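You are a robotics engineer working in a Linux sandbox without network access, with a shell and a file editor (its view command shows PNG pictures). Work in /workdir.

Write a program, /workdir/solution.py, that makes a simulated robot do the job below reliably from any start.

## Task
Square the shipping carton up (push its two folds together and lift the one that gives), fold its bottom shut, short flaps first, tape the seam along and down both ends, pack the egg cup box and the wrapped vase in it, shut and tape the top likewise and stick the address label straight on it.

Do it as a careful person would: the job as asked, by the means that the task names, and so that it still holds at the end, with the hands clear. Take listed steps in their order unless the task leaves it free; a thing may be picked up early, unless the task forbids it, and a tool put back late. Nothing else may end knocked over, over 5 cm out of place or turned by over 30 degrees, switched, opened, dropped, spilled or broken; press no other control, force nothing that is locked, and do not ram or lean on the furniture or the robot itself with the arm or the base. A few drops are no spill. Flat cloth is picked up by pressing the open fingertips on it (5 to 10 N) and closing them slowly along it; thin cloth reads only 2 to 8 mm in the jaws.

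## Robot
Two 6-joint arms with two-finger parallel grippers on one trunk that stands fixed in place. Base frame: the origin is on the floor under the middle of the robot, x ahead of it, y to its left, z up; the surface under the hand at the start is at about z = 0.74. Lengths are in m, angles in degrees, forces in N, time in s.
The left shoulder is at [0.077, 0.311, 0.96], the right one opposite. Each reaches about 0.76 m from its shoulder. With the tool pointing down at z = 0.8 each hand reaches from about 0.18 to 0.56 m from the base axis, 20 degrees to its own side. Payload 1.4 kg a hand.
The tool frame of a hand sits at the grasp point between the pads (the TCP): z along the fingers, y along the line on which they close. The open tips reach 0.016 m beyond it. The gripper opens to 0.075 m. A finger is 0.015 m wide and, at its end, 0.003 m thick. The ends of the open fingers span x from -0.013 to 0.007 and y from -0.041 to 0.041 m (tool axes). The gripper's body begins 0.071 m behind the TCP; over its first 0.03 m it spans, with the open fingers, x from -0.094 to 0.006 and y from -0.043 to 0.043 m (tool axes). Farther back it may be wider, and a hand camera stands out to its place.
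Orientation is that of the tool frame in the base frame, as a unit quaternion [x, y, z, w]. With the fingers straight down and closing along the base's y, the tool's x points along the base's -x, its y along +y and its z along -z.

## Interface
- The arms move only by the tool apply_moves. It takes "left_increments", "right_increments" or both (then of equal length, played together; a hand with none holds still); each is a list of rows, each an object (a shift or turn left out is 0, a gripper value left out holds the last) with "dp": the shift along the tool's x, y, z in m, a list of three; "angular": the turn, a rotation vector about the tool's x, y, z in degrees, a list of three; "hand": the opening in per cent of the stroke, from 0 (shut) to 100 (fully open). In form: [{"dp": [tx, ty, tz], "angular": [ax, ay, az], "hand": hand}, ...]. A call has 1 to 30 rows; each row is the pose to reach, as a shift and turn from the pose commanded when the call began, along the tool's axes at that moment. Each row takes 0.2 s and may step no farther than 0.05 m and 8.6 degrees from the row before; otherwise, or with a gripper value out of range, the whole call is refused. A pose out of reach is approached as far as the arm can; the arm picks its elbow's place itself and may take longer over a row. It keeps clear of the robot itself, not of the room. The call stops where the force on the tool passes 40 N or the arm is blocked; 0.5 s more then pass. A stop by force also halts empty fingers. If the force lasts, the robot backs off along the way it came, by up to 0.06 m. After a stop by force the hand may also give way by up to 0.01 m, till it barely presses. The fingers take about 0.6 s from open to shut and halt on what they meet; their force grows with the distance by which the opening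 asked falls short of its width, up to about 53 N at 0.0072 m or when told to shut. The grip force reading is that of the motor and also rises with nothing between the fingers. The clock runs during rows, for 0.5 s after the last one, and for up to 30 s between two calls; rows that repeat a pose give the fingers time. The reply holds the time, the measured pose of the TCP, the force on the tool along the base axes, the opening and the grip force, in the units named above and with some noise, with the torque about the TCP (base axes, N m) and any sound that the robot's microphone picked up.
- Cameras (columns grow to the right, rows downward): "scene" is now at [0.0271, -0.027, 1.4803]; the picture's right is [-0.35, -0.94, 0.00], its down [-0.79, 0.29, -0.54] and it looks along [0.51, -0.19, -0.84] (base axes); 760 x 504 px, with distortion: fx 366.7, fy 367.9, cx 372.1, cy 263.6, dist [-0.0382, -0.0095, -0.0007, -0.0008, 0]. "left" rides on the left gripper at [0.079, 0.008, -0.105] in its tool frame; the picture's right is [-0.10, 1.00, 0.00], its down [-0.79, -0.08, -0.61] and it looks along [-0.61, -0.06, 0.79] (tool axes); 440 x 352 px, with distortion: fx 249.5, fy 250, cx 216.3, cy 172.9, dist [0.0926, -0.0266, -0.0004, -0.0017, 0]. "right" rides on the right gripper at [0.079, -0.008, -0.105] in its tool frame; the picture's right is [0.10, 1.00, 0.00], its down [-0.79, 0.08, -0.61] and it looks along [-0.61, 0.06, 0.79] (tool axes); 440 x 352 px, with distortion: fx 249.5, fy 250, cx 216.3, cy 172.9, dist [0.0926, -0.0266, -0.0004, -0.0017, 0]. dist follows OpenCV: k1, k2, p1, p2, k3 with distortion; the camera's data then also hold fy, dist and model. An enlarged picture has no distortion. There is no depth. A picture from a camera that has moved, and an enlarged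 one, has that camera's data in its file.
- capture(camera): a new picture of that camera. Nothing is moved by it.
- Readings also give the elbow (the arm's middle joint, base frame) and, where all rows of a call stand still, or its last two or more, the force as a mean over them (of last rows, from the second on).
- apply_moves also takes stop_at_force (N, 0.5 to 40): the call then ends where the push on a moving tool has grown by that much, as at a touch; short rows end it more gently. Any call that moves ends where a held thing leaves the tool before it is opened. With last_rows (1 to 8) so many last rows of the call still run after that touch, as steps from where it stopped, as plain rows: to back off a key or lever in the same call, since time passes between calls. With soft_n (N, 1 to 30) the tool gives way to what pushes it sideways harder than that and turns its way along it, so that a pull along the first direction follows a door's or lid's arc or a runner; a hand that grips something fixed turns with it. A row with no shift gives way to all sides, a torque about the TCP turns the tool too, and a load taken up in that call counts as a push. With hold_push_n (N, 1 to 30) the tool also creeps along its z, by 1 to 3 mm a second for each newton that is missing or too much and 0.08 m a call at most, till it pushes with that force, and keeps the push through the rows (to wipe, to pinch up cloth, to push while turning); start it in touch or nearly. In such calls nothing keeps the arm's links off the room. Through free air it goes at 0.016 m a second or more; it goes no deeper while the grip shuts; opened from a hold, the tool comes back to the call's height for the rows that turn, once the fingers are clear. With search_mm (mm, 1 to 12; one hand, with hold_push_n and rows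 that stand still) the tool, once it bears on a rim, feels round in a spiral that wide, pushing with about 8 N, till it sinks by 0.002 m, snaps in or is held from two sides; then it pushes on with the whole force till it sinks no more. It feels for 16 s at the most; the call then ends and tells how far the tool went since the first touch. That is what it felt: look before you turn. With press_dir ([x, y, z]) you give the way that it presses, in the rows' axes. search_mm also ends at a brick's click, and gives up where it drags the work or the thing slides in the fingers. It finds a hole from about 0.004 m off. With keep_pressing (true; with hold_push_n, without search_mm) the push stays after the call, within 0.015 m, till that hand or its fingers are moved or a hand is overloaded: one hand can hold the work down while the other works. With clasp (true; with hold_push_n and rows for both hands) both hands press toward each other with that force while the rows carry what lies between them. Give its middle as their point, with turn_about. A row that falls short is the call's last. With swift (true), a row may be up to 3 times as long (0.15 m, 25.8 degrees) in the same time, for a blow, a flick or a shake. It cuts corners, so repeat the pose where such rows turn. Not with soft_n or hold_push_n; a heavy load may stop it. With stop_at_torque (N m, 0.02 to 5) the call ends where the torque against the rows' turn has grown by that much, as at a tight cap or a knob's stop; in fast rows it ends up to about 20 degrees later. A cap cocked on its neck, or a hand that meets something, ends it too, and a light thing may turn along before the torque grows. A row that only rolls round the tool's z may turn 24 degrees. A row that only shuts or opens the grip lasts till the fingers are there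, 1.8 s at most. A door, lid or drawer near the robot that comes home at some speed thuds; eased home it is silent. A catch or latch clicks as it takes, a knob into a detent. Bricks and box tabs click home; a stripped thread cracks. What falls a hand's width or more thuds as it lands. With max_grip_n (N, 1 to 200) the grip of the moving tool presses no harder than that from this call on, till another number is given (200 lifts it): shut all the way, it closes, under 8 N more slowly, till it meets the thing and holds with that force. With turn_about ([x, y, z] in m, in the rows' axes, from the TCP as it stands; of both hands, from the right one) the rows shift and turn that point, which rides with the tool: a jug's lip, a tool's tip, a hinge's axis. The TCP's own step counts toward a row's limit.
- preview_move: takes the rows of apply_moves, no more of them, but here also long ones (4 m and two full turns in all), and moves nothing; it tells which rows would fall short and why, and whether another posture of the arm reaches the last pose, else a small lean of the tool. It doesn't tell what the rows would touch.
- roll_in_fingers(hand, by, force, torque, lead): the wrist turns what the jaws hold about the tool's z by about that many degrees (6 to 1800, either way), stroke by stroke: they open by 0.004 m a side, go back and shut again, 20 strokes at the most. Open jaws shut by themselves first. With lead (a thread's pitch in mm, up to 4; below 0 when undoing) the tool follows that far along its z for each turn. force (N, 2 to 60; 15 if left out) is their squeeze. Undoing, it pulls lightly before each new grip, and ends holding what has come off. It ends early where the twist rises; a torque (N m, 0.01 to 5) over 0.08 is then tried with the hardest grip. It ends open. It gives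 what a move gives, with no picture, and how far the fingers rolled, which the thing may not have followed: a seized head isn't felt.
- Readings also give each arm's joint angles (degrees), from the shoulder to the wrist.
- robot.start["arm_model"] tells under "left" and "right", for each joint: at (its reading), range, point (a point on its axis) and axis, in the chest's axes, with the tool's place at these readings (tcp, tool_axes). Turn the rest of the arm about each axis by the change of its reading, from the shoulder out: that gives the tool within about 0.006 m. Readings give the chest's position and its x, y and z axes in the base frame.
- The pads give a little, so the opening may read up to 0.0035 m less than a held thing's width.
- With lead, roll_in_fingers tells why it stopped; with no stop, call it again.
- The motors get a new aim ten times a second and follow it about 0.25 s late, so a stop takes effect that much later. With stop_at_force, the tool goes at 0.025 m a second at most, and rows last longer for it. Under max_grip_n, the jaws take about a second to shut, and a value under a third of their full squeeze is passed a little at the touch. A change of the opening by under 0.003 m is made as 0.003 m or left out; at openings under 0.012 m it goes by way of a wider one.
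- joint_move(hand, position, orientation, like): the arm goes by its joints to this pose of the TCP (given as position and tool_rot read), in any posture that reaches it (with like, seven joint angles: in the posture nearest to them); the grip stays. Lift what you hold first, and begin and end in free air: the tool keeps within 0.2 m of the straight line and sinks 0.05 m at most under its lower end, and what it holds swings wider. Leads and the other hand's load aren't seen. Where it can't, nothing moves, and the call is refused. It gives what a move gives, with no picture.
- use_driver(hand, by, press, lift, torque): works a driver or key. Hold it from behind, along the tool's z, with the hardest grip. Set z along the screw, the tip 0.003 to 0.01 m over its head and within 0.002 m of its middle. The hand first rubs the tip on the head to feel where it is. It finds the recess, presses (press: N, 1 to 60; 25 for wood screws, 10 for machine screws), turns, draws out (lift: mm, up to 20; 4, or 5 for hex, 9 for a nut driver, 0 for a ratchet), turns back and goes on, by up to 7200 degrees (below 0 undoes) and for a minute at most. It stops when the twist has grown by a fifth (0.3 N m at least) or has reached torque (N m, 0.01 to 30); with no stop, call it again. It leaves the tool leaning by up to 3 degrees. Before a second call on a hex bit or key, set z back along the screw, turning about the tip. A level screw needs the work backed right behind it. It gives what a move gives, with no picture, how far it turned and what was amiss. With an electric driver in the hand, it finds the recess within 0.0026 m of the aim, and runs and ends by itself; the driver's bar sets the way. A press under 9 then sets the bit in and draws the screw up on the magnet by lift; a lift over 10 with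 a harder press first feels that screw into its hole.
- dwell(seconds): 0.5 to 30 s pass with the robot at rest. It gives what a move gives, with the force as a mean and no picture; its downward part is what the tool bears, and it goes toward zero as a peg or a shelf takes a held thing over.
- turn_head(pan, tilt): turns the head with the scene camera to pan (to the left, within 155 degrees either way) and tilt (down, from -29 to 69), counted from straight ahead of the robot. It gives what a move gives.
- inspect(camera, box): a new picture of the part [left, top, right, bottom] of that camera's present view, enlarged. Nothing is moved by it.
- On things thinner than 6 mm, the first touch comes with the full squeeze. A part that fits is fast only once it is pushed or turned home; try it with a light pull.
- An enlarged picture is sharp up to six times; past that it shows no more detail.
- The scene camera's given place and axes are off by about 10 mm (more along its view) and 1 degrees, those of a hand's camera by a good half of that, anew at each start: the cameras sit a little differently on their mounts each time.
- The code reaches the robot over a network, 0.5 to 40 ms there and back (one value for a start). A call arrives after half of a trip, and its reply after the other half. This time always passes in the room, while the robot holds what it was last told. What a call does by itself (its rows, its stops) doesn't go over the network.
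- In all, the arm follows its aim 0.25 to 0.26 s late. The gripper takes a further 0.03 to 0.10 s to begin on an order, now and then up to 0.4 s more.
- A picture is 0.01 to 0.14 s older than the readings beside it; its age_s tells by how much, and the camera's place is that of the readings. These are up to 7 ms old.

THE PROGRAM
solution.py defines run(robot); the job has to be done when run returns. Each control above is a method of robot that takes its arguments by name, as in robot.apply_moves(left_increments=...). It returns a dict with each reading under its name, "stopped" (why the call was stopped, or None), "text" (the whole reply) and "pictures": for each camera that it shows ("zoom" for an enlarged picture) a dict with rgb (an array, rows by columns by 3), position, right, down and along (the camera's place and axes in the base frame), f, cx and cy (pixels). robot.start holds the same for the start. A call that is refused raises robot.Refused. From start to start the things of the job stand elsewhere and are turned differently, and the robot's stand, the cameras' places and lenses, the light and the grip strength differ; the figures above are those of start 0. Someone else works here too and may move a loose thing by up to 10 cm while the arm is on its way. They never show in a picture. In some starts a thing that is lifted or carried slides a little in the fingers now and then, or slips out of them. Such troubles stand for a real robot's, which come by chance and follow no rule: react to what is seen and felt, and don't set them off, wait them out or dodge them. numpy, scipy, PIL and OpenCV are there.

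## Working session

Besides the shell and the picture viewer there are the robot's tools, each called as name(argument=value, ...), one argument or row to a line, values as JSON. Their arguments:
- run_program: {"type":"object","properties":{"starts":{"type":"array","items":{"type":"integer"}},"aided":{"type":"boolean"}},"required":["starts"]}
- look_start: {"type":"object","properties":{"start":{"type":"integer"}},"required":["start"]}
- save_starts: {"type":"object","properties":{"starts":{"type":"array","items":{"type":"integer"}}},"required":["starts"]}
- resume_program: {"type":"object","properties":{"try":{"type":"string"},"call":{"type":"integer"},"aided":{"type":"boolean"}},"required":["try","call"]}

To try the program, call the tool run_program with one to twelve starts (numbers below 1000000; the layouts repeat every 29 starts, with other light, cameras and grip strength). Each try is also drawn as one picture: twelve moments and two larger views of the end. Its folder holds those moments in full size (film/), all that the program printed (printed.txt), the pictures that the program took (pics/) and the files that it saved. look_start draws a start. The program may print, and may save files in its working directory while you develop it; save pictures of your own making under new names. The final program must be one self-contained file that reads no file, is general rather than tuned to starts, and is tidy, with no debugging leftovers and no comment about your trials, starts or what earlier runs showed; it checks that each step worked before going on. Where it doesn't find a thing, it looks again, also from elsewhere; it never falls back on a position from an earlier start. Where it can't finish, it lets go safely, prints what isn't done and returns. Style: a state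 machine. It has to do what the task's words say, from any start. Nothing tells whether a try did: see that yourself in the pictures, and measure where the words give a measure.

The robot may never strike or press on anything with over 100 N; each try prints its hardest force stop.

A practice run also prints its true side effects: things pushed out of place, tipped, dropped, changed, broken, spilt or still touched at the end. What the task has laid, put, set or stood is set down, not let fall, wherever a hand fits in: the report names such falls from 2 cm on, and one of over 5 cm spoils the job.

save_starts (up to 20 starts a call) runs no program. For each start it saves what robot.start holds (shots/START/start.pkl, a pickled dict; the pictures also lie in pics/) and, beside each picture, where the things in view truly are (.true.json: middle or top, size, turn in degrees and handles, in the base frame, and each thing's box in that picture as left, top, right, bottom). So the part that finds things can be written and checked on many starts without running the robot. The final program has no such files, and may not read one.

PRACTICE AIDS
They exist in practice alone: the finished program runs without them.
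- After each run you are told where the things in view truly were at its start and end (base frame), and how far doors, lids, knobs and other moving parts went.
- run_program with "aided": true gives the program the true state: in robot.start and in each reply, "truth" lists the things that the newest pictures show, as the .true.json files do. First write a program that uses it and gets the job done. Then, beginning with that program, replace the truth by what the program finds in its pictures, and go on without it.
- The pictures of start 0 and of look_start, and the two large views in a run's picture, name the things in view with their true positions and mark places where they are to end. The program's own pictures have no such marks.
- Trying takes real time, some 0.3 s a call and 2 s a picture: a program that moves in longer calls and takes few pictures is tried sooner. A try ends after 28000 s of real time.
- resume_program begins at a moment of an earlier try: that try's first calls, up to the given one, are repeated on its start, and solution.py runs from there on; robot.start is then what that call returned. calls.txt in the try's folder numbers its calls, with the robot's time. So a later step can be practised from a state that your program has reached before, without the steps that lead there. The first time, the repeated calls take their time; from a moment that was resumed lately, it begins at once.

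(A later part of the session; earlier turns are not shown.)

```bash
cd /workdir; cat dev/src/20_arm.py dev/src/30_rig.py
```

```text
# ---------------------------------------------------------------------------------------- arms

TCP = np.zeros(3)
TIP = np.array([0, 0, 0.016])
OPEN = 0.075


class Arm:
    """Kinematics and give of one arm, and what it was last told.

    Joints: base yaw, shoulder, elbow, wrist pitch, wrist yaw, roll.  They are springs with
    friction, so the pose sent leads the pose wanted by the deflection that the wanted push, the
    load and the friction need, plus a bias learnt from the readings.
    """

    UPPER, FORE, FORE_OFFSET, WRIST, TOOL, TOOL_OFFSET, SHOULDER = (
        0.264, 0.245, 0.06, 0.074, 0.1664, 0.044, 0.02)
    STIFFNESS = np.radians([80, 80, 80, 10, 10, 10.0])
    FRICTION = np.array([0.2, 1.0, 0.7, 0.8, 0.75, 0.75])

    def __init__(self, name):
        self.name = name
        self.side = 1 if name == "left" else -1
        self.base = self.read_base = np.array([0.06, 0.3 * self.side, 0.96])
        self.offsets = np.zeros(6)
        inward, outward = 100, 140
        self.low = np.array([-(inward if self.side > 0 else outward), -88, 21, -88, -88, -118.0])
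        self.high = np.array([outward if self.side > 0 else inward, 118, 175, 88, 88, 118.0])
        self.adrift = False
        self.carry()

    def carry(self, weight=0.0, at=TCP, rests=None):
        """Note the weight that the hand carries, and where it rests with it."""
        self.weight, self.weight_at = weight, at
        self.rests = rests or Goal([0.33, 0.36 * self.side, 1.0], aim(-10 * self.side, 55))

    def read(self, reply):
        self.posture = j = reply[f"{self.name}_joint angles"]
        side = self.side
        self.reading = (np.array(reply[f"{self.name}_position"]),
                        np.array([-side * j[0], j[1], j[3], j[4], side * (j[5] - 90), -side * j[6]]))
        self.joints = self.reading[1] + self.offsets
        self.position, self.axes = self.true_pose(self.reading)
        self.width = reply[f"{self.name}_width"]

    def read_pose(self, q):
        """The tool's pose as the robot reckons it from these joint readings."""
        position, axes = self.pose_at(q)
        return position - self.base + self.read_base, axes

    def true_pose(self, reading):
        position, q = reading
        true_position, axes = self.pose_at(q + self.offsets)
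        return position + true_position - self.read_pose(q)[0], axes

    def calibrate(self, offsets, error):
        """Set how far the joints are off their readings, and the TCP when it points down."""
        q = np.array([-8 * self.side, 30, 85, 65, 0, 0])
        self.offsets = offsets
        self.base = self.read_base + error + self.pose_at(q)[0] - self.pose_at(q + offsets)[0]

    def stay(self):
        """Want the pose that the tool has, and no push."""
        self.wanted = self.pose_at(self.joints)
        self.wrench, self.drag, self.bias = np.zeros((3, 6))
        self.joints_before, self.leaves_from, self.short_move = self.joints, None, False

    def increments(self, rows):
        """Rows of joint angles and openings in the form that the robot takes."""
        position, axes = self.read_pose(self.sent)
        steps = []
        for q, width in rows:
            pose = self.read_pose(q)
            steps.append({"dp": (axes.T @ (pose[0] - position)).tolist(),
                          "angular": rotvec(axes.T @ pose[1]).tolist()})
            if width is not None:
                steps[-1]["hand"] = float(np.clip(100 * width / OPEN, 0, 100))
        return steps

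    def relax(self):
        """Forget the bias that was learnt in touch with something."""
        self.bias = np.zeros(6)

    def at(self, point):
        """Where a point of the tool is."""
        return self.position + self.axes @ point

    def aimed(self, point=TCP):
        """Where a point of the tool is wanted."""
        return self.wanted[0] + self.wanted[1] @ point

    def lag(self, point=TCP):
        return self.aimed(point) - self.at(point)

    def chain(self, q):
        """The tool's pose, a point on each joint's axis, and these axes."""
        axes = rot(Z, q[0])
        across, shoulder = axes[:, 1], self.base + self.SHOULDER * axes[:, 0]
        axes = axes @ rot(Y, q[1])
        elbow = shoulder + self.UPPER * axes[:, 2]
        axes = axes @ rot(Y, q[2] - 90)
        wrist = elbow + axes @ [self.FORE, 0, self.FORE_OFFSET]
        axes = axes @ rot(Y, q[3])
        hand, up = wrist + self.WRIST * axes[:, 0], axes[:, 2]
        axes = axes @ rot(Z, q[4]) @ rot(X, q[5])
        pose = hand + axes @ [self.TOOL, 0, -self.TOOL_OFFSET], axes @ FORWARD
        return (pose, np.array([self.base, shoulder, elbow, wrist, hand, hand]),
                np.array([Z, across, across, across, up, axes[:, 0]]))

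    def pose_at(self, q):
        return self.chain(q)[0]

    def solve(self, position, axes):
        """The joint angles of a tool pose, or None beyond the arm's length."""
        hand = position - self.TOOL * axes[:, 2] - self.TOOL_OFFSET * axes[:, 0] - self.base
        base_yaw = yaw_of(hand)
        _, y, z = (rot(Z, -base_yaw) @ axes).T
        wrist_yaw = atan2(z[1], np.hypot(z[0], z[2]))
        pitch = wrap(atan2(-z[2], z[0]) - 60) + 60
        y = rot(Z, -wrist_yaw) @ rot(Y, -pitch) @ y
        out = norm(hand[:2]) - self.SHOULDER - self.WRIST * cos(pitch)
        up = hand[2] + self.WRIST * sin(pitch)
        fore = np.hypot(self.FORE, self.FORE_OFFSET)
        bend = (out ** 2 + up ** 2 - self.UPPER ** 2 - fore ** 2) / (2 * self.UPPER * fore)
        if abs(bend) > 1:
            return None
        bend = np.degrees(np.arccos(bend))
        shoulder = atan2(out, up) - atan2(fore * sin(bend), self.UPPER + fore * cos(bend))
        elbow = bend + atan2(self.FORE_OFFSET, self.FORE)
        return np.array([base_yaw, shoulder, elbow, pitch + 90 - shoulder - elbow, wrist_yaw,
                         atan2(y[2], y[1])])

    def joints_for(self, position, axes):
        q = self.solve(position, axes)
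        if q is None:
            raise Trouble(f"the {self.name} hand cannot reach {np.round(position, 2)}")
        return q

    def room(self, point, axes, at=TCP):
        """How far the joints are from their limits and the trunk with this tool point there."""
        q = self.solve(point - axes @ at, axes)
        if q is None:
            return -90
        q = q - self.offsets
        return min((q - self.low).min(), (self.high - q).min(), q[2] - 26,
                   max(69 + self.side * q[0], 35 - q[1]))

    def first_in_reach(self, goals, room=5):
        for goal in goals:
            if self.room(goal.point, goal.axes, goal.at) >= room:
                return goal
        raise Trouble(f"the {self.name} hand cannot reach {np.round(goal.point, 2)}")

    def torques(self, q, wrench):
        (position, _), points, axes = self.chain(q)
        return np.cross(axes, position - points) @ wrench[:3] + axes @ wrench[3:]

    def deflection(self, q, wrench):
        """How far the joints give under the load and under this push of the tool."""
        lift = self.weight * Z
        load = np.r_[lift, np.cross(self.pose_at(q)[1] @ self.weight_at, lift)]
        return self.torques(q, wrench + load) / self.STIFFNESS

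    def learn(self, bearing=False, gain=0.8):
        """Split what the joints trail into friction and bias.

        While the tool is bearing on something, nothing is learnt along its push.
        """
        q = self.joints
        lag = self.sent + self.offsets - q - self.deflection(q, self.wrench)
        step = q - self.joints_before
        if not self.short_move:
            step = np.where(np.abs(self.drag) > 0.99, self.drag, 0)
        moving = gain * (lag - self.FRICTION * np.sign(step) - self.bias)
        stuck = np.clip(self.bias, lag - self.FRICTION, lag + self.FRICTION) - self.bias
        change = np.where(np.abs(step) > 0.3, moving, stuck)
        if bearing and self.wrench.any():
            torques = self.torques(q, self.wrench)
            give = torques / self.STIFFNESS
            along = give * (torques @ change) / (torques @ give)
            change, lag = change - along, lag - along
        self.bias = self.bias + change
        self.drag = np.clip((lag - self.bias) / self.FRICTION, -1, 1)
        self.joints_before, self.leaves_from, self.short_move = q, q, True

    def links(self):
        """The light-coloured links as (end, end, radius)."""
        _, (_, shoulder, elbow, wrist, hand, _), _ = self.chain(self.joints)
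        return [(shoulder, elbow, 0.07), (elbow, wrist, 0.075), (wrist, hand, 0.05)]


class Goal:
    """Where a point of the tool goes, the tool's axes and opening there, and its push.

    Whatever is None stays as it is.
    """

    def __init__(self, point=None, axes=None, width=None, push=(0, 0, 0), at=TCP):
        self.point, self.axes, self.width, self.at = point, axes, width, np.asarray(at, float)
        self.push = None if push is None else np.asarray(push, float)


# -------------------------------------------------------------------------------------- motion

class Rig:
    """Moves both arms along legs; a leg is a dict that gives some arms a Goal each."""

    ROW_TIME, ROWS, ROW_SHIFT, ROW_TURN, ROW_FORCE = 0.2, 30, 0.046, 8, 4
    ASTRAY = 0.075

    def __init__(self, robot):
        self.robot = robot
        self.left, self.right = self.arms = Arm("left"), Arm("right")
        self.sounds = collections.Counter()
        for arm in self.arms:
            arm.read(robot.start)
            arm.sent = arm.reading[1]
            arm.stay()

    def call(self, name, **arguments):
        try:
            reply = getattr(self.robot, name)(**arguments)
        except self.robot.Refused as refusal:
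            raise Trouble(f"{name} was refused: {refusal}") from refusal
        if "left_position" in reply:
            for arm in self.arms:
                arm.read(reply)
        for line in re.findall(r"heard:(.*)", reply.get("text", "")):
            self.sounds.update(re.findall(r"\w+", line))
        return reply

    def heard(self, sound):
        """How often this sound came since the last time of asking."""
        return self.sounds.pop(sound, 0)

    def wait(self, seconds):
        self.call("dwell", seconds=seconds)

    def move(self, *legs, speed=0.15, turn=35, by_joints=False, **options):
        """Play the legs one after the other, in straight lines or by the joints."""
        arms = [arm for arm in self.arms if any(arm in leg for leg in legs)]
        rows = {arm: [] for arm in arms}
        plan = {arm: (arm.wanted, arm.wrench) for arm in arms}
        for leg in legs:
            paths = {arm: Path(arm, *plan[arm], leg.get(arm, Goal(push=None)), by_joints)
                     for arm in arms}
            count = max(path.rows_needed(speed, turn) for path in paths.values())
            for arm, path in paths.items():
                rows[arm] += [path.row(i / count) for i in range(1, count + 1)]
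                plan[arm] = path.end, path.wrenches[1]
        commands = {arm: self._lead(arm, rows[arm]) for arm in arms}
        for arm in arms:
            arm.wanted, arm.wrench = plan[arm]
        self._send(self._spread(commands), options)
        for arm in arms:
            if norm(arm.lag()) > self.ASTRAY:
                raise Trouble(f"the {arm.name} hand is held off its way")

    @staticmethod
    def _lead(arm, rows):
        """The joint angles to send so that the soft joints come to those wanted."""
        last = arm.joints_for(*arm.wanted) if arm.leaves_from is None else arm.leaves_from
        arm.leaves_from, commands = None, []
        for q, wrench, width in rows:
            arm.drag, last = np.clip(arm.drag + (q - last) / 0.4, -1, 1), q
            led = q + arm.deflection(q, wrench) + arm.FRICTION * arm.drag + arm.bias
            commands.append((np.clip(led - arm.offsets, arm.low + 1, arm.high - 1), width))
        return commands

    def _spread(self, commands):
        """The commands with more rows put in where a step is too long."""
        last = {arm: arm.sent for arm in commands}
        spread = {arm: [] for arm in commands}
        for row in zip(*commands.values()):
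            parts = 1
            for arm, (q, _) in zip(commands, row):
                start, end = arm.pose_at(last[arm]), arm.pose_at(q)
                parts = max(parts, int(np.ceil(max(norm(end[0] - start[0]) / self.ROW_SHIFT,
                                                   angle_between(start[1], end[1]) / self.ROW_TURN))))
            for arm, (q, width) in zip(commands, row):
                spread[arm] += [(part, width) for part in np.linspace(last[arm], q, parts + 1)[1:]]
                last[arm] = q
        return spread

    def _send(self, commands, options):
        """Send the commands, so many rows a call.

        Empty fingers that were astride something also count as having lost it; they go on.
        """
        while any(commands.values()):
            increments = {f"{arm.name}_increments": arm.increments(rows[:self.ROWS])
                          for arm, rows in commands.items()}
            for arm, rows in commands.items():
                arm.joints_before, arm.short_move = arm.joints, len(rows) <= 6
                arm.sent = rows[:self.ROWS][-1][0]
            reply = self.call("apply_moves", **increments, **options)
            stopped = reply["stopped"]
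            if not stopped:
                for arm, rows in commands.items():
                    self._check_reached(arm, len(rows[:self.ROWS]), reply["text"])
                commands = {arm: rows[self.ROWS:] for arm, rows in commands.items()}
                continue
            for arm in self.arms:
                arm.sent, arm.adrift = arm.reading[1], True
            lost = re.search(r"row (\d+).*held thing left", stopped)
            if not lost or any(arm.weight for arm in commands):
                for arm in self.arms:
                    arm.stay()
                raise Trouble(f"the move was stopped: {stopped}")
            commands = self._spread({arm: rows[int(lost[1]) - 1:] for arm, rows in commands.items()})

    def _check_reached(self, arm, last_row, text):
        short = re.search(rf"{arm.name} hand out of reach[^:]*:([^(]*)(.*)", text)
        if short and (str(last_row) in re.findall(r"\d+", short[1]) or "other arm" in short[2]):
            arm.sent, arm.adrift = arm.reading[1], True
            self.anchor(arm)
            raise Trouble(f"the {arm.name} arm is in the robot's own way")

    def go(self, arm, *goal, speed=0.15, turn=35, **more):
        """Move one arm in a straight line."""
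        self.move({arm: Goal(*goal, **more)}, speed=speed, turn=turn)

    def fly(self, *legs):
        """Move briskly through free air, by the joints."""
        self.move(*legs, speed=0.22, turn=40, by_joints=True)

    def jaws(self, arm, width, force=200):
        self.move({arm: Goal(width=width, push=None)}, max_grip_n=force)

    def settle(self, *arms, within=0.003):
        """Take up what the arms are still off their goals."""
        for _ in range(3):
            off = [arm for arm in arms
                   if norm(arm.lag()) > within or angle_between(arm.wanted[1], arm.axes) > 1.5]
            if not off:
                return
            for arm in off:
                arm.learn()
            self.move({arm: Goal(push=None) for arm in off})

    def track(self, *legs, tries=1, within=0.005, bearing=False, **pace):
        """Play the legs one call each, learning from each call what the joints trail."""
        for leg in legs:
            for _ in range(tries):
                for arm in leg:
                    arm.learn(bearing)
                self.move(leg, **pace)
                if all(norm(arm.lag(goal.at)) < within for arm, goal in leg.items()):
                    break

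    def relax(self):
        for arm in self.arms:
            arm.relax()

    def rest(self, *arms):
        """Bring these hands (or both) up beside the work."""
        self.relax()
        self.fly({arm: arm.rests for arm in arms or self.arms})
        for arm in arms or self.arms:
            arm.adrift |= norm(arm.lag()) > 0.025
            self.anchor(arm)

    def anchor(self, arm):
        """After a stop, what the arm was last told is known only roughly: tell it anew."""
        if arm.adrift:
            position, axes = arm.read_pose(arm.sent)
            position = position + arm.reading[0] - arm.read_pose(arm.reading[1])[0]
            self.call("joint_move", hand=arm.name, position=position.tolist(), like=list(arm.posture),
                      orientation=Rotation.from_matrix(axes).as_quat().tolist())
            arm.adrift = False

    def aside(self, *arms):
        """Swing these hands (or both) out of the head's view."""
        self.fly({arm: Goal([0.21, 0.56 * arm.side, 1.0], aim(60 * arm.side, 55))
                  for arm in arms or self.arms})

    def ease(self):
        """Stop pushing where the hands are, and note what is no longer between the fingers."""
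        for arm in self.arms:
            arm.stay()
            if arm.width < 0.012:
                arm.carry()
        self.move({arm: Goal() for arm in self.arms})

    def withdraw(self):
        """Let go of what is not being carried, back the hands off and rest them."""
        for arm in self.arms:
            if not arm.weight and arm.width > 0.0008:
                self.jaws(arm, min(arm.width + 0.015, OPEN))
        for back, up in ((0.02, 0.02), (0.02, 0.07), (0.01, 0.08)):
            for arm in self.arms:
                point = arm.aimed() - back * (not arm.weight) * arm.wanted[1][:, 2] + up * Z
                if point[2] < 1.1 and arm.room(point, arm.wanted[1]) > 0:
                    self.go(arm, point, speed=0.08)
        self.rest()


class Path:
    """One arm's part of a leg."""

    def __init__(self, arm, start, wrench, goal, by_joints):
        self.arm, self.start, self.goal, self.by_joints = arm, start, goal, by_joints
        axes = start[1] if goal.axes is None else goal.axes
        begin = start[0] + start[1] @ goal.at
        self.points = begin, begin if goal.point is None else np.asarray(goal.point, float)
        self.end = self.points[1] - axes @ goal.at, axes
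        self.joints = arm.joints_for(*start), arm.joints_for(*self.end)
        self.turn = rotvec(axes @ start[1].T)
        self.wrenches = wrench, (wrench if goal.push is None
                                 else np.r_[goal.push, np.cross(axes @ goal.at, goal.push)])

    def rows_needed(self, speed, turn):
        shift = max(norm(self.end[0] - self.start[0]), norm(self.points[1] - self.points[0]))
        angle = max(norm(self.turn), self.by_joints * np.abs(self.joints[1] - self.joints[0]).max())
        force = np.abs(self.wrenches[1] - self.wrenches[0])[:3].max()
        rows = max(shift / speed / Rig.ROW_TIME, angle / turn / Rig.ROW_TIME, force / Rig.ROW_FORCE)
        return max(1, int(np.ceil(rows - 1e-6)))

    def row(self, part):
        """Joint angles, wrench and opening this far along."""
        def between(ends):
            return ends[0] + (ends[1] - ends[0]) * part

        if self.by_joints:
            q = between(self.joints)
        else:
            axes = turned(self.turn * part) @ self.start[1]
            q = self.arm.joints_for(between(self.points) - axes @ self.goal.at, axes)
        return q, between(self.wrenches), self.goal.width
```

```bash
cd /workdir; cat dev/src/70_tape.py
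```

```text
# ------------------------------------------------------------------------------- skills: taping

def lower_tip(width):
    return np.array([0, -width / 2, 0.016])


def at_handle(gun, tilt):
    """The open hand across the gun's handle, its lower fingertip down by the table.

    It leans a little toward the roll, which rises as the handle turns flat in the jaws.
    """
    point = gun.at(HeldGun.OUT, 0.016 + 0.014 * sin(tilt), 0.013 - 0.014 * cos(tilt))
    return Goal(point, frame(sin(tilt) * gun.ey - cos(tilt) * Z, x=-gun.ex) @ rot(Y, 3.5), OPEN,
                at=lower_tip(OPEN))


def handle_tilt(arm, gun):
    """The least tilt at which the hand reaches the handle, or None.

    Up to 35 degrees, the handle turns flat in the jaws when it is lifted.
    """
    for tilt in range(31, 36):
        goal = at_handle(gun, tilt)
        if arm.room(goal.point, goal.axes, goal.at) >= 5:
            return tilt
    return None


def check_gun(eyes, gun):
    """Make sure, with the camera of the hand above it, that the gun still lies there."""
    seen = eyes.measure_gun(gun, eyes.picture(eyes.rig.right))
    if not seen or not seen.near(gun, 0.025, 10):
        raise GunMoved("the tape gun is no longer there")


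def draw_gun(rig, eyes, gun, goal, seat, shift, press, pull):
    """Press a fingertip on the gun and draw it along; the gun follows once the tip has gone by `seat`."""
    arm, way = rig.right, unit(shift)
    slant = Z - heading(yaw_of(goal.point - arm.base)) / 2

    def tip(offset, up=0.0, pressing=0.0, pulling=0.0):
        push = pulling * pull * way - pressing * press * Z
        return {arm: Goal(goal.point + offset + up * slant, goal.axes, 0, push, TIP)}

    rig.fly(tip(0, 0.08))
    check_gun(eyes, gun)
    rig.move(tip(0, 0.025), speed=0.08)
    rig.settle(arm)
    rig.move(tip(0), tip(0, 0, 0.45), speed=0.04)
    end = seat + shift
    rig.move(tip(seat, 0, 0.85, 0.6), tip(seat + 0.1 * shift, 0, 1, 1), tip(end, 0, 1, 1),
             tip(end + 0.005 * way, 0, 0.45), speed=0.04)
    rig.move(tip(end), tip(end, 0.08), speed=0.08)
    rig.rest(arm)


def shove_gun(rig, eyes, gun, spot, shift):
    """Push on a spot on the gun's side with a fingertip."""
    arm, way = rig.right, unit(shift)

    def tip(*alongs, up=0.0, push=0.0):
        return {arm: arm.first_in_reach([Goal(spot + along * way + up * Z, aim(yaw_of(spot - arm.base), pitch, 90),
                                              0, push * way, TIP)
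                                         for along in alongs for pitch in range(60, 24, -5)], room=8)}

    rig.fly(tip(-0.04, up=0.09))
    check_gun(eyes, gun)
    rig.move(tip(-0.022), speed=0.08)
    rig.settle(arm)
    rig.move(tip(0), tip(0.005, push=1.5), tip(*np.linspace(norm(shift), 0, 6), push=1.5), speed=0.04)
    rig.move({arm: Goal(arm.aimed() - 0.02 * way)}, {arm: Goal(arm.aimed() - 0.05 * way + 0.09 * Z)}, speed=0.08)
    rig.rest(arm)


def gun_nearer(rig, eyes, gun, far):
    """Draw the gun nearer by its roll.

    A fingertip that gets no farther than the roll's knob would slip, so it is drawn aslant against the knob.
    """
    roll = Placed(*gun.point[:2], yaw_of(gun.point - rig.right.base))
    spots = (0.028, -0.03), (0.02, -0.03), (0.011, -0.024), (0.005, -0.024), (0, -0.024)
    goal = rig.right.first_in_reach([Goal(roll.at(*spot, Gun.TOP), aim(roll.yaw, pitch, 90), at=TIP)
                                     for spot in spots for pitch in range(50, 19, -5)], room=2)
    aslant = (goal.point - roll.point) @ roll.ex < 0.015
    way = -heading(roll.yaw - 40 * aslant)
    draw_gun(rig, eyes, gun, goal, 0.011 * roll.ey if aslant else 0.008 * way, far * way, 7, 3.5)


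def gun_farther(rig, eyes, gun, shift, turn):
    """Push the gun away by its roll; pushed off its middle, it turns a little as it goes."""
    roll = Placed(*gun.point[:2], yaw_of(shift))
    across = (gun.at(*Gun.WEIGHT) - roll.point) @ roll.ey + np.clip(0.006 - turn / 1500, -0.005, 0.025)
    spot = roll.at(-np.sqrt(Gun.RADIUS ** 2 - across ** 2), across, 0.04)
    shove_gun(rig, eyes, gun, spot, min(norm(shift), 0.07) * roll.ex)


def turn_gun(rig, eyes, gun, turn):
    """Turn the gun about its roll, pushing its handle or hooking it steeply; False if that is out of reach."""
    arm, turn = rig.right, np.clip(turn, -35, 35)
    if turn > 0:
        shove_gun(rig, eyes, gun, gun.at(0.13, 0.016, 0.021), np.radians(turn) * 0.11 * gun.ey)
        return True
    spot, way = gun.at(0.105, 0.041, 0.04), -heading(gun.yaw + 90 + turn / 2)
    for pitch in (60, 55, 50, 47):
        goal = Goal(spot, aim(yaw_of(spot - arm.base), pitch, 90), at=TIP)
        if arm.room(goal.point, goal.axes, TIP) >= 4:
            draw_gun(rig, eyes, gun, goal, 0.003 * way, np.radians(-turn) * 0.11 * way, 3.5, 1.2)
            return True
    return False


def coax_gun(rig, eyes, gun, feeder):
    """Make one stroke that brings the gun's handle nearer to being within reach."""
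    outward = heading(yaw_of(gun.point - rig.right.base))
    askew = wrap(yaw_of(outward) - 105 - gun.yaw)
    if not -9 < askew < 15 and turn_gun(rig, eyes, gun, askew):
        return
    for far in np.arange(0.02, 0.065, 0.01):
        short, beyond = (Gun(*(gun.point - (far + more) * outward)[:2], gun.yaw) for more in (-0.012, 0.01))
        if handle_tilt(rig.right, short) or feeder.gap(beyond) < 0.04:
            break
    gun_nearer(rig, eyes, gun, far)


def leave_handle(rig, gun):
    arm = rig.right
    point = np.maximum(arm.at(lower_tip(0.04)), (-1, -1, TABLE + 0.004))
    rig.move(*[{arm: Goal(point, width=width, at=lower_tip(width))} for width in (0.045, 0.055, 0.065, OPEN)],
             speed=0.03, max_grip_n=200)
    rig.move(*[{arm: Goal(arm.aimed() - back * gun.ey + up * Z)}
               for back, up in ((0.02, 0.012), (0.05, 0.085), (0.13, 0.18))], speed=0.1)
    rig.rest(arm)


def lift_gun(rig, eyes, gun):
    arm, goal = rig.right, at_handle(gun, handle_tilt(rig.right, gun))

    def short_of(back, up):
        return {arm: Goal(goal.point - back * gun.ey + up * Z, goal.axes, OPEN, at=goal.at)}

    rig.fly({arm: Goal([0.5, -0.38, 0.98], aim(0, 45), OPEN)}, short_of(0.055, 0.09))
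    check_gun(eyes, gun)
    rig.move(short_of(0.025, 0.022), speed=0.1)
    rig.settle(arm)
    rig.track(short_of(0.02, 0.008), short_of(0.009, 0.007), tries=2, within=0.003, speed=0.04)
    rig.move(short_of(0, 0.001), speed=0.03)
    rig.move(*[{arm: Goal(goal.point, width=width, push=-3 * Z, at=lower_tip(width))}
               for width in (0.066, 0.057, 0.048, 0.042)], speed=0.02)
    rig.jaws(arm, 0)
    if not 0.016 < arm.width < 0.048:
        leave_handle(rig, gun)
        raise Trouble("the fingers missed the tape gun's handle")
    start = arm.aimed()
    arm.relax()
    arm.carry(3.7, np.array([0.085, -0.018, 0.005]), Goal([0.46, -0.27, 1.15], aim(42, 0)))
    rig.go(arm, start + 0.07 * Z - 0.012 * gun.ey, speed=0.06)
    if arm.width > 0.03:
        rig.go(arm, start + 0.004 * Z, speed=0.04)
        arm.carry()
        leave_handle(rig, gun)
        raise Trouble("the tape gun's handle does not turn flat in the jaws")
    rig.go(arm, start + 0.15 * Z - 0.055 * gun.ey, speed=0.08)
    rig.rest(arm)


def on_edge(held, place, tilt, angle):
    """The pose of the hand, tilted by `tilt`, when the gun stands by `angle` on the edge of its roll."""
    handle = held.axes.T @ -held.origin + (0, Gun.RADIUS, Gun.MIDDLE)
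    return (place.at(0, -Gun.RADIUS) + rot(place.ex, angle) @ rot(Z, place.yaw) @ handle,
            rot(place.ex, tilt) @ rot(Z, place.yaw) @ held.axes.T)


def laying_place(arm, held, wanted, feeder):
    """The place nearest to the wanted one where the gun can be laid clear of the feeder, and the tilt for it."""
    inward, options = -heading(yaw_of(wanted.point - arm.base)), []
    for far, turn in itertools.product(np.arange(-0.03, 0.2, 0.01), range(-45, 46, 5)):
        place = Gun(*(wanted.point + far * inward)[:2], wanted.yaw + turn)
        for tilt in range(31, 47, 3):
            point, axes = on_edge(held, place, tilt, 0)
            if arm.room(point + 0.02 * place.ey, axes) >= 6:
                cramped = max(Gun.TOP * sin(tilt) + 0.015 - feeder.gap(place), 0)
                cost = abs(far) + abs(turn) / 800 + max(abs(turn) - 10, 0) / 150 + tilt / 2000 + 10 * cramped
                options.append((cost, place, tilt))
                break
    if not options:
        raise Trouble("there is no place to lay the tape gun")
    return min(options, key=lambda option: option[0])[1:]


def lay_gun(rig, held, place, tilt):
    """Stand the gun on the edge of its roll, let it sink onto its side and let go."""
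    arm = rig.right

    def tilted(angle, up=0.0, back=0.0, **more):
        point, axes = on_edge(held, place, tilt, angle)
        point[2] = max(point[2], TABLE + Gun.MIDDLE - 0.004)
        return {arm: Goal(point - back * place.ey + up * Z, axes, **more)}

    rig.relax()
    rig.fly({arm: Goal([0.45, -0.3, 1.08], aim(30, 0))}, tilted(tilt, 0.1, 0.03))
    rig.settle(arm)
    rig.move(tilted(tilt, 0.035), speed=0.06)
    rig.settle(arm)
    rig.move(tilted(tilt, 0.012), speed=0.03)
    arm.carry()
    arm.relax()
    rig.move(tilted(tilt, 0.005, push=Z), speed=0.03)
    rig.jaws(arm, 0, force=6)
    rig.move(tilted(tilt / 2, push=0.5 * Z), tilted(0), speed=0.03)
    leave_handle(rig, place)


class Taping:
    """Rolls tape up the carton's far end, along the seam and down the near end, feeling for the edges.

    The left hand holds the long flaps down, first ahead of the roller and then behind it.
    Each stage goes on from where the roller is, so that it can be taken up again after a stop.
    """

    RADIUS, START = 0.0125, -0.048

    def __init__(self, rig, box, held):
        self.rig, self.box, self.held = rig, box, held
        self.holding, self.top, self.whole = 0, None, True

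    def roller(self, along, up, lean=0, ahead=0.0, down=0.0):
        """The roller's axle along the seam and above it, the gun leaning ahead and pushing.

        Down the near end the hand also pitches, which keeps the wrist off its stop.
        """
        box, more = self.box, np.clip(self.held.values[2] - 2, 0, 9)
        pitch = np.interp(up, (-0.075, -0.02, 0.005), (6 + more, more, 0)) * (along < 0)
        return {self.rig.right: Goal(box.at(along, 0, box.high + 0.001 + up),
                                     aim(box.yaw + 90, pitch, -lean) @ self.held.swing.T,
                                     push=-ahead * box.ex - down * Z, at=self.held.roller)}

    def where(self):
        offset = self.rig.right.at(self.held.roller) - self.box.at(up=self.box.high + 0.001)
        return offset @ self.box.ex, offset[2]

    def roll(self, *legs, speed=0.03):
        self.rig.track(*legs, speed=speed, turn=20, bearing=True)

    def lay(self, pose, steps, rips):
        """Roll through the steps after the first, and over all again if too little tape is heard to unroll."""
        self.rig.heard("rip")
        for way in (steps[1:], [*steps[::-1], *steps[1:]]):
            self.roll(*[pose(step) for step in way], speed=0.04)
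            rips -= self.rig.heard("rip")
            if rips <= 0:
                return True
        return False

    def hold(self, along, across, axes, width, force):
        rig, arm, point = self.rig, self.rig.left, self.box.at(along, across, self.box.high + 0.003)
        rig.go(arm, point + 0.075 * Z, axes, width, at=TIP)
        rig.track({arm: Goal(point + 0.04 * Z, at=TIP)})
        rig.settle(arm)
        self.holding = force
        rig.move({arm: Goal(point + 0.015 * Z, at=TIP)}, {arm: Goal(point, push=-force * Z, at=TIP)}, speed=0.04)

    def braced(self, force):
        """The left hand holding the carton down and pushing it along the seam, against the roller."""
        return {self.rig.left: Goal(push=force * self.box.ex - self.holding * Z, at=TIP)}

    def hold_again(self):
        self.holding = min(self.holding, 9)
        self.rig.move(self.braced(0))

    def unhold(self):
        arm, self.holding = self.rig.left, 0
        self.rig.move({arm: Goal(at=TIP)}, {arm: Goal(arm.aimed() + 0.04 * Z)})
        arm.relax()

    def approach(self):
        self.hold(-0.05, 0, aim(self.box.yaw, 56), 0.045, 14)
        self.rig.move(self.roller(0.152, 0.01), by_joints=True)
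        self.rig.settle(self.rig.right)

    def find_the_end(self):
        rig, wall = self.rig, LONG / 2 + 0.003 + self.RADIUS
        rig.track(self.roller(wall + 0.03, self.START), speed=0.08)
        rig.settle(rig.right)
        rig.move(self.roller(wall, self.START), self.roller(wall, self.START, 0, 4) | self.braced(2), speed=0.03)
        self.roll(self.roller(self.where()[0], self.START, 0, 5.5))
        if abs(self.where()[0] - wall) > 0.025:
            raise Trouble("the roller does not find the carton's end")

    def up_the_end(self):
        wall, start = self.where()
        for up in (up for up in (-0.036, -0.024, *np.arange(-0.012, 0.05, 0.005)) if up > start):
            self.roll(self.roller(wall, up, 0, 5.5 if up < -0.01 else 4.5))
            if self.where()[0] < wall - 0.008:
                break
        along, up = wall - 0.033, max(self.where()[1], self.RADIUS)
        self.rig.right.relax()
        self.rig.move(self.roller(along, up) | self.braced(0), speed=0.05)
        self.rig.settle(self.rig.right, within=0.006)
        self.rig.move(self.roller(along, up, 0, 0, 3), self.roller(along, up, 0, 0, 7), speed=0.03)

    def along_the_seam(self):
        def pose(along):
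            return self.roller(along, up, np.interp(along, (-0.083, 0.015), (50, 0)), 0, 7)

        box, (start, up) = self.box, self.where()
        if start > 0.04:
            self.whole &= self.lay(pose, (start + 0.008, 0.06, 0.037, 0.015), 1)
        self.unhold()
        self.rig.go(self.rig.left, box.at(0, 0.18, box.high + 0.06), aim(box.yaw - 40, 48), 0, at=TIP)
        if start > -0.05:
            self.whole &= self.lay(pose, (0.03, -0.01, -0.035, -0.06, -0.083), 3)
        self.hold(0.035, 0.02, aim(box.yaw - 49, 49), 0, 9.5)

    def over_the_edge(self):
        rig = self.rig
        edge, top = self.where()
        rig.move(self.roller(edge, top, 55, 0, 4))
        for along in np.arange(edge - 0.006, -0.16, -0.006):
            self.roll(self.roller(along, top, 55, 0, 4))
            if self.where()[1] < top - 0.009:
                break
        along = self.where()[0] - 0.003
        rig.move(self.roller(along, top - 0.02, 55, 0, 2), self.roller(along, top - 0.028, 55, -1, 1),
                 self.roller(along, top - 0.028, 55, -4.5) | self.braced(-2.5), speed=0.03)
        if self.where()[1] > top - 0.02:
            raise Trouble("the roller does not get over the carton's edge")
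        self.top = top - self.RADIUS

    def down_the_end(self):
        def pose(depth):
            return self.roller(along, self.top - depth, 56, -7)

        along = self.where()[0]
        self.rig.heard("snap")
        self.rig.move(pose(0.012) | self.braced(-3), speed=0.03)
        self.lay(pose, (0.008, 0.018, 0.03, 0.044), 1)
        for depth in (0.052, 0.059, 0.066):
            self.roll(pose(depth))
            if self.rig.sounds["snap"]:
                break

    def cut(self):
        """Lean the gun back till its blade takes the tape."""
        rig, (along, up) = self.rig, self.where()
        rig.move(self.roller(along, up, 54, -5) | self.braced(-2.5))
        for lean in (50, 44, 38) if rig.heard("snap") else (50, 44, 38, 32, 26):
            self.roll(self.roller(along, up, lean, -5))
            if rig.heard("snap"):
                break

    def lift_off(self):
        """Take the gun off the carton, then the left hand, and carry the gun over it to its rest."""
        rig, (along, up) = self.rig, self.where()
        point = rig.right.at(self.held.roller)
        off = 0.04 * np.sign(along) * self.box.ex + 0.01 * Z if up < 0 else 0.04 * Z
        rig.right.relax()
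        rig.move({rig.right: Goal(point, at=self.held.roller)} | self.braced(0),
                 {rig.right: Goal(point + off, at=self.held.roller)}, speed=0.04)
        self.unhold()
        rig.go(rig.left, rig.left.aimed() + 0.15 * Y + 0.04 * Z)
        rig.rest(rig.left)
        if along < 0:
            rig.move(self.roller(self.where()[0], 0.07, 20), speed=0.1)
        rig.rest(rig.right)
```

```bash
cd /workdir; cat dev/src/90_job.py
```

```text
# ----------------------------------------------------------------------------- the state machine

class State(enum.Enum):
    SURVEY = "find the things"
    CLEAR = "move the wares out of the way"
    DRAW_IN = "draw the flat carton into place"
    OPEN_UP = "push the carton open"
    SQUARE = "square the carton"
    STAND_UP = "stand the carton up"
    FOLD_SHORT = "fold the short flaps"
    FOLD_LONG = "fold the long flaps"
    REACH_GUN = "get the tape gun within reach"
    TAKE_GUN = "take the tape gun"
    SET_GUN = "set the tape gun on the carton"
    TAPE_UP = "tape up the far end"
    TAPE_ALONG = "tape along the seam"
    TAPE_OVER = "tape over the near edge"
    TAPE_DOWN = "tape down the near end"
    CUT_TAPE = "cut the tape"
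    CHECK_TAPE = "check the taped seam"
    LAY_GUN = "lay the tape gun down"
    TURN_OVER = "turn the carton over"
    FETCH = "pick up a ware"
    PACK = "pack a ware"
    TAKE_LABEL = "take the label"
    STICK_LABEL = "lay the label on the carton"
    RUB_LABEL = "press the label down"
    TIDY = "put the tape gun back"
    DONE = "finish"


class Step(enum.Enum):
    SQUARE = "squaring the carton up"
    BOTTOM = "shutting and taping its bottom"
    PACK = "packing the wares"
    TOP = "shutting and taping its top"
    LABEL = "sticking the label on straight"
    TIDY = "putting the tape gun back"


class Job:
    """One method for each state: it looks, acts, checks the outcome and names the next state.

    The states from FOLD_SHORT to LAY_GUN are run twice, for the bottom and for the top.
    """

    VISITS = 12
    TIED_BY_TAPE = (State.TAPE_UP, State.TAPE_ALONG, State.TAPE_OVER, State.TAPE_DOWN, State.CUT_TAPE)
    AFTER_TROUBLE = {State.OPEN_UP: State.SQUARE, **dict.fromkeys((State.TAKE_GUN, *TIED_BY_TAPE), State.REACH_GUN)}
    PARKING = ((0.31, 0.58, 40), (0.42, 0.49, 40))
    TAPING_PLACE = Placed(0.445, -0.005, -24)

    def __init__(self, robot):
        self.rig = Rig(robot)
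        self.eyes = Eyes(self.rig)
        self.state, self.visits, self.bottom_up = State.SURVEY, collections.Counter(), True
        self.to_do, self.parked, self.unpacked = list(Step), {}, []
        self.tube = self.box = self.grasp = self.taping = self.label_roll = None
        self.gun = self.gun_home = self.held = self.feeder = self.trouble = None

    def tries(self):
        return self.visits[self.state, self.bottom_up]

    def step(self):
        self.visits[self.state, self.bottom_up] += 1
        try:
            self.state, self.trouble = getattr(self, self.state.name.lower())(), None
        except Trouble as trouble:
            self.trouble = trouble
            print(f"Trouble while trying to {self.state.value}: {trouble}.")
            for _ in range(3):
                with contextlib.suppress(Trouble):
                    self.recover()
                    break

    def recover(self):
        """Get ready to try the state again; while tape ties the gun to the carton, stay on it."""
        self.rig.ease()
        if self.state in self.TIED_BY_TAPE and self.rig.right.weight:
            self.taping.hold_again()
            return
        self.state = self.AFTER_TROUBLE.get(self.state, self.state)
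        self.rig.withdraw()

    def give_up(self):
        """Lay down what the hands carry and bring them clear."""
        rig = self.rig
        print(f"Could not {self.state.value}.")
        with contextlib.suppress(Trouble):
            if self.state in self.TIED_BY_TAPE:
                self.taping.lift_off()
            self.put_gun_down(homeward=True)
        with contextlib.suppress(Trouble):
            if rig.left.weight:
                set_down(rig, self.grasp, self.parking_for(self.grasp.ware))
        with contextlib.suppress(Trouble):
            rig.ease()
            rig.withdraw()

    # Making room and squaring up

    def survey(self):
        rig, eyes = self.rig, self.eyes
        rig.aside()
        if not calibrate(rig, eyes, eyes.find_flat()) and self.tries() < 2:
            return State.SURVEY
        rig.aside()
        self.tube = eyes.find_flat()
        eyes.note_backdrop(self.tube)
        self.gun_home = eyes.find_gun()
        self.feeder = Feeder(eyes.find_label())
        return State.CLEAR

    def parking_for(self, ware):
        return Item(ware, *self.PARKING[[*self.parked, ware].index(ware)])

    def pick_up(self, item):
        """Lift the item; if it lies too awkwardly for that, only slide it nearer and say no."""
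        self.grasp = take_hold(self.rig, self.eyes, item)
        if self.grasp.firm:
            lift(self.rig, self.grasp)
        else:
            draw_nearer(self.rig)
        return self.grasp.firm

    def clear(self):
        rig, eyes = self.rig, self.eyes
        if not rig.left.weight:
            items = [seek(rig, eyes, ware) for ware in (EGG_BOX, VASE) if ware not in self.parked]
            if not self.pick_up(min(items, key=lambda item: norm(item.point - rig.left.base))):
                return State.CLEAR
        place = self.parking_for(self.grasp.ware)
        set_down(rig, self.grasp, place)
        seen = eyes.item_under(rig.left, place) or seek(rig, eyes, place.ware)
        if norm(seen.point - place.point) > 0.03:
            raise Trouble(f"the {place.ware.name} is not where it was laid")
        self.parked[place.ware] = seen
        if len(self.parked) < 2:
            return State.CLEAR
        rig.rest()
        return State.DRAW_IN

    def draw_in(self):
        to = np.array([0.42, max(0.08, self.feeder.left_edge + 0.26), TABLE])
        for _ in range(8):
            self.tube = flat = self.eyes.find_flat()
            turn, far = wrap(-90 - flat.yaw), norm(to - flat.centre)
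            if abs(turn) < 4 and far < 0.015:
                return State.OPEN_UP
            drag_flat(self.rig, flat, to, 0 if far > 0.04 and abs(turn) > 25 else np.clip(turn, -45, 45))
        return State.DRAW_IN

    def open_up(self):
        flat = self.tube
        self.tube = Tube(*flat.at(-0.014)[:2], flat.yaw, 55)
        pop_open(self.rig, flat, (0.008, 0.007, 0.009)[(self.tries() - 1) % 3])
        return State.SQUARE

    def square(self):
        rig, eyes = self.rig, self.eyes
        self.tube = eyes.find_tube(self.tube)
        if self.tube.angle > 80:
            return State.STAND_UP
        if self.tube.angle < 25:
            return State.DRAW_IN
        to = Tube(self.tube.point[0], max(0.125, self.feeder.left_edge + 0.29), -90, self.tube.angle)
        if self.tube.point[1] > to.point[1] + 0.03:
            shove(rig, self.tube, to)
            self.tube = eyes.find_tube(to)
        set_square(rig, self.tube, 25)
        self.tube = Tube(*self.tube.at(-0.012)[:2], self.tube.yaw, 88)
        return State.SQUARE

    def stand_up(self):
        rig, eyes = self.rig, self.eyes
        self.box = Box(0.4, 0, -90, Box.ON_FLAPS, self.tube.angle - 90)
        if self.tries() == 1 or not eyes.measure_box(self.box):
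            self.tube = eyes.find_tube(self.tube)
            stand_up(rig, self.tube, self.box)
        self.box = eyes.find_box(self.box)
        self.to_do.remove(Step.SQUARE)
        return State.FOLD_SHORT

    # Shutting and taping

    def bring(self, place, slide, *more):
        """Slide the standing carton to this place, unless it is there."""
        for _ in range(3):
            self.box = self.eyes.find_box(self.box)
            if self.box.near(place, 0.018, 5):
                return
            before, self.box = self.box, self.box.changed(place)
            slide(self.rig, before, place, *more)
        self.box = self.eyes.find_box(self.box)

    def fold_short(self):
        self.bring(Placed(0.412, 0.005, -90), swivel)
        reached = fold_short_flaps(self.rig, self.box, 15)
        self.box = self.box.changed(flaps=(90, 90, 0, 0))
        return State.FOLD_LONG if reached > 125 else State.FOLD_SHORT

    def fold_long(self):
        if self.box.flaps[3] < 25:
            self.bring(self.TAPING_PLACE, swivel)
        else:
            self.bring(self.TAPING_PLACE, swing, 3)
        self.box = self.box.changed(flaps=(90, 90, 30, 30))
        short = fold_long_flaps(self.rig, self.box, 10)
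        self.box = self.eyes.find_box(self.box.changed(flaps=(90, 90, 53, 53)))
        return State.REACH_GUN if short < 0.02 and min(self.box.flaps[2:]) > 35 else State.FOLD_LONG

    def look_at_gun(self):
        """Find the lying gun; where someone else has moved it, its home moves along."""
        self.rig.aside(self.rig.right)
        before, self.gun, home = self.gun, self.eyes.find_gun(), self.gun_home
        if isinstance(self.trouble, GunMoved):
            self.gun_home = Gun(*(home.point + self.gun.point - before.point)[:2],
                                home.yaw + self.gun.yaw - before.yaw)
        self.rig.rest(self.rig.right)

    def reach_gun(self):
        if not self.rig.right.weight:
            self.look_at_gun()
            if not handle_tilt(self.rig.right, self.gun):
                coax_gun(self.rig, self.eyes, self.gun, self.feeder)
                return State.REACH_GUN
        return State.TAKE_GUN

    def take_gun(self):
        rig = self.rig
        if not rig.right.weight:
            self.held = HeldGun()
            lift_gun(rig, self.eyes, self.gun)
        self.held = self.eyes.gun_in_hand(rig.right, self.held) or self.held
        if not -12 < self.held.values[2] < 11.5 and self.tries() < 6:
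            self.put_gun_down()
            return State.REACH_GUN
        return State.SET_GUN

    def put_gun_down(self, homeward=False):
        """Lay the gun where it was taken, or as near to its home as the hand can lay it."""
        arm = self.rig.right
        if arm.weight:
            self.held = self.eyes.gun_in_hand(arm, self.held) or self.held
            wanted = self.gun_home if homeward else self.gun
            lay_gun(self.rig, self.held, *laying_place(arm, self.held, wanted, self.feeder))

    def set_gun(self):
        rig, eyes = self.rig, self.eyes
        if not rig.right.weight:
            return State.REACH_GUN
        self.box = eyes.find_box(self.box)
        if not self.box.near(self.TAPING_PLACE, 0.028, 8) and self.tries() < 4:
            self.put_gun_down()
            self.bring(self.TAPING_PLACE, swing, 3)
            return State.REACH_GUN
        self.taping = Taping(rig, self.box, self.held)
        self.taping.approach()
        self.held = self.taping.held = eyes.gun_in_hand(rig.right, self.held) or self.held
        self.taping.find_the_end()
        return State.TAPE_UP

    def tape_up(self):
        self.taping.up_the_end()
        return State.TAPE_ALONG

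    def tape_along(self):
        self.taping.along_the_seam()
        return State.TAPE_OVER

    def tape_over(self):
        self.taping.over_the_edge()
        return State.TAPE_DOWN

    def tape_down(self):
        self.taping.down_the_end()
        return State.CUT_TAPE

    def cut_tape(self):
        if not self.trouble:
            self.taping.cut()
        return State.CHECK_TAPE

    def check_tape(self):
        if not self.trouble:
            self.taping.lift_off()
        self.box = self.eyes.find_box(self.box.changed(flaps=(90, 90, 75, 75)))
        depth, enough = self.eyes.tape_depth(self.box), 0.05 if self.tries() == 1 else 0.032
        if min(self.box.flaps[2:]) < 72 or not self.taping.whole or depth < enough:
            return State.SET_GUN
        self.box = self.box.changed(flaps=(90, 90, 90, 90))
        self.to_do.remove(Step.BOTTOM if self.bottom_up else Step.TOP)
        return State.LAY_GUN

    def lay_gun(self):
        self.put_gun_down(homeward=not self.bottom_up)
        return State.TURN_OVER if self.bottom_up else State.TAKE_LABEL

    # Packing and finishing

    def turn_over(self):
        self.box = self.eyes.find_box(self.box)
        if self.eyes.stands_open(self.box):
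            self.box, self.bottom_up = Box(*self.box.point[:2], self.box.yaw, Box.ON_BOTTOM), False
            return State.FETCH
        self.bring(Placed(0.43, np.clip(self.feeder.left_edge + 0.305, 0.14, 0.165), 20), swing, 3)
        turn_over(self.rig, self.box)
        return State.TURN_OVER

    def fetch(self):
        rig, eyes = self.rig, self.eyes
        rig.rest(rig.left)
        self.box = eyes.find_box(self.box)
        self.unpacked = [ware for ware in self.parked if not eyes.shows_inside(ware, self.box)]
        if not self.unpacked:
            self.to_do.remove(Step.PACK)
            return State.FOLD_SHORT
        ware = self.unpacked[-1]
        item, self.parked[ware] = self.parked[ware] or seek(rig, eyes, ware), None
        return State.PACK if self.pick_up(item) else State.FETCH

    def pack(self):
        if self.rig.left.weight:
            self.box = self.eyes.find_box(self.box)
            lay_in(self.rig, self.grasp, self.box, -1 if len(self.unpacked) > 1 else 1)
        return State.FETCH

    def take_label(self):
        rig, eyes = self.rig, self.eyes
        self.bring(Placed(0.45, 0.02, 22), swing, 4.5)
        rig.aside(rig.right)
        label = eyes.find_label()
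        rig.rest(rig.right)
        if norm(label.point - self.box.point) < 0.15:
            return State.RUB_LABEL
        self.label_roll = peel_label(rig, eyes, label)
        return State.STICK_LABEL

    def label_place(self):
        return Label(*self.box.at(0, -0.017)[:2], self.box.yaw, self.box.high + 0.001)

    def stick_label(self):
        rig = self.rig
        rig.fly({rig.right: Goal([0.3, 0.02, 1.04], aim(70, 0, self.label_roll), at=TIP)})
        held = self.eyes.label_in_hand(rig.right, self.label_roll)
        if held:
            lay_label(rig, self.label_place(), held)
        rig.rest()
        return State.RUB_LABEL

    def rub_label(self):
        rig, eyes = self.rig, self.eyes
        self.box = eyes.find_box(self.box)
        label = eyes.measure_label(self.label_place())
        if not label:
            return State.TAKE_LABEL
        for along in (0.04, 0, -0.04):
            press_on(rig, label, along)
            let_up(rig)
        rig.rest(rig.left)
        if abs(wrap(label.yaw - self.box.yaw, 180)) < 8:
            self.to_do.remove(Step.LABEL)
        return State.TIDY

    def tidy(self):
        self.look_at_gun()
        rig, eyes, gun = self.rig, self.eyes, self.gun
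        shift, turn = self.gun_home.centre - gun.centre, wrap(self.gun_home.yaw - gun.yaw)
        if norm(shift) < 0.033 and abs(turn) <= 23:
            self.to_do.remove(Step.TIDY)
            return State.DONE
        if abs(turn) > 23 and turn_gun(rig, eyes, gun, turn):
            return State.TIDY
        if turn < -23 or shift @ unit(gun.point - rig.right.base) < -0.01:
            gun_nearer(rig, eyes, gun, 0.03)
        else:
            gun_farther(rig, eyes, gun, shift, turn)
        return State.TIDY


def run(robot):
    job = Job(robot)
    while job.state is not State.DONE and job.tries() < Job.VISITS:
        job.step()
    if job.state is not State.DONE:
        job.give_up()
    print(f"Not done: {', '.join(step.value for step in job.to_do)}." if job.to_do else "The job is done.")
```

```bash
cd /workdir; . dev/t.sh; cat dev/t.sh; t 134_start1175 338 352 260; echo; sed -n 1,5p runs/134_start1175/texts.txt | cut -c1-600; grep -n "blocked" runs/134_start1175/texts.txt | cut -c1-700
```

```text
t () 
{ 
    sed 's/bb=90 //; s/fb=90 //; s/lb=89 //; s/rb=89 //' runs/$1/trace.txt | awk -v a=$2 -v b=$3 '{n=($1=="=="?$3:$1)} n>=a && n<=b' | cut -c1-${4:-190}
}
== CHECK_TAPE 338
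339 lift_off:2105 | l [0.472,0.008,0.923] d[-7,4,1] r2 F[-2,0,13] w0.0 | r [0.326,0.067,0.852] d[11,2,-6] r2 F[0,-2,-5] w21.8
340 unhold:2020 | l [0.479,0.015,0.978] d[3,2,4] r1 F[0,0,0] w0.0
341 lift_off:2108 | l [0.475,0.165,1.005] d[-2,2,-9] r2 F[1,-1,0] w0.0
342 lift_off:2109 | l [0.327,0.359,0.999] d[-3,-1,-1] r2 F[1,1,1] w0.0
344 lift_off:2111 | r [0.313,0.044,0.968] d[0,0,0] r0 F[1,0,-2] w21.8
345 recover:2274 | l [0.33,0.36,1.001] d[0,0,0] r0 F[0,0,1] w0.0 | r [0.283,0.077,1.163] d[0,0,0] r0 F[-1,0,-4] w21.8
346 recover:2274 | l [0.33,0.36,1.001] d[0,0,0] r0 F[-1,0,0] w0.0 | r [0.281,0.076,1.148] d[0,0,0] r0 F[0,0,-3] w21.8
347 recover:2274 | l [0.33,0.36,1.001] d[0,0,0] r0 F[0,0,0] w0.0 | r [0.28,0.075,1.138] d[0,0,0] r0 F[2,-1,-3] w21.8
== CHECK_TAPE 349

1 time_s: 3.2
1 left_position: [0.2107, 0.5585, 1.0019]
1 left_tool_rot: [-0.473, 0.828, 0.148, 0.261]
1 left_ft_force: [0.8, 1.0, 0.7]
1 left_wrist_torque: [-0.02, 0.04, 0.02]
27:289 stopped in row 1 (right hand): the arm was blocked; the commanded pose is now the measured one
```

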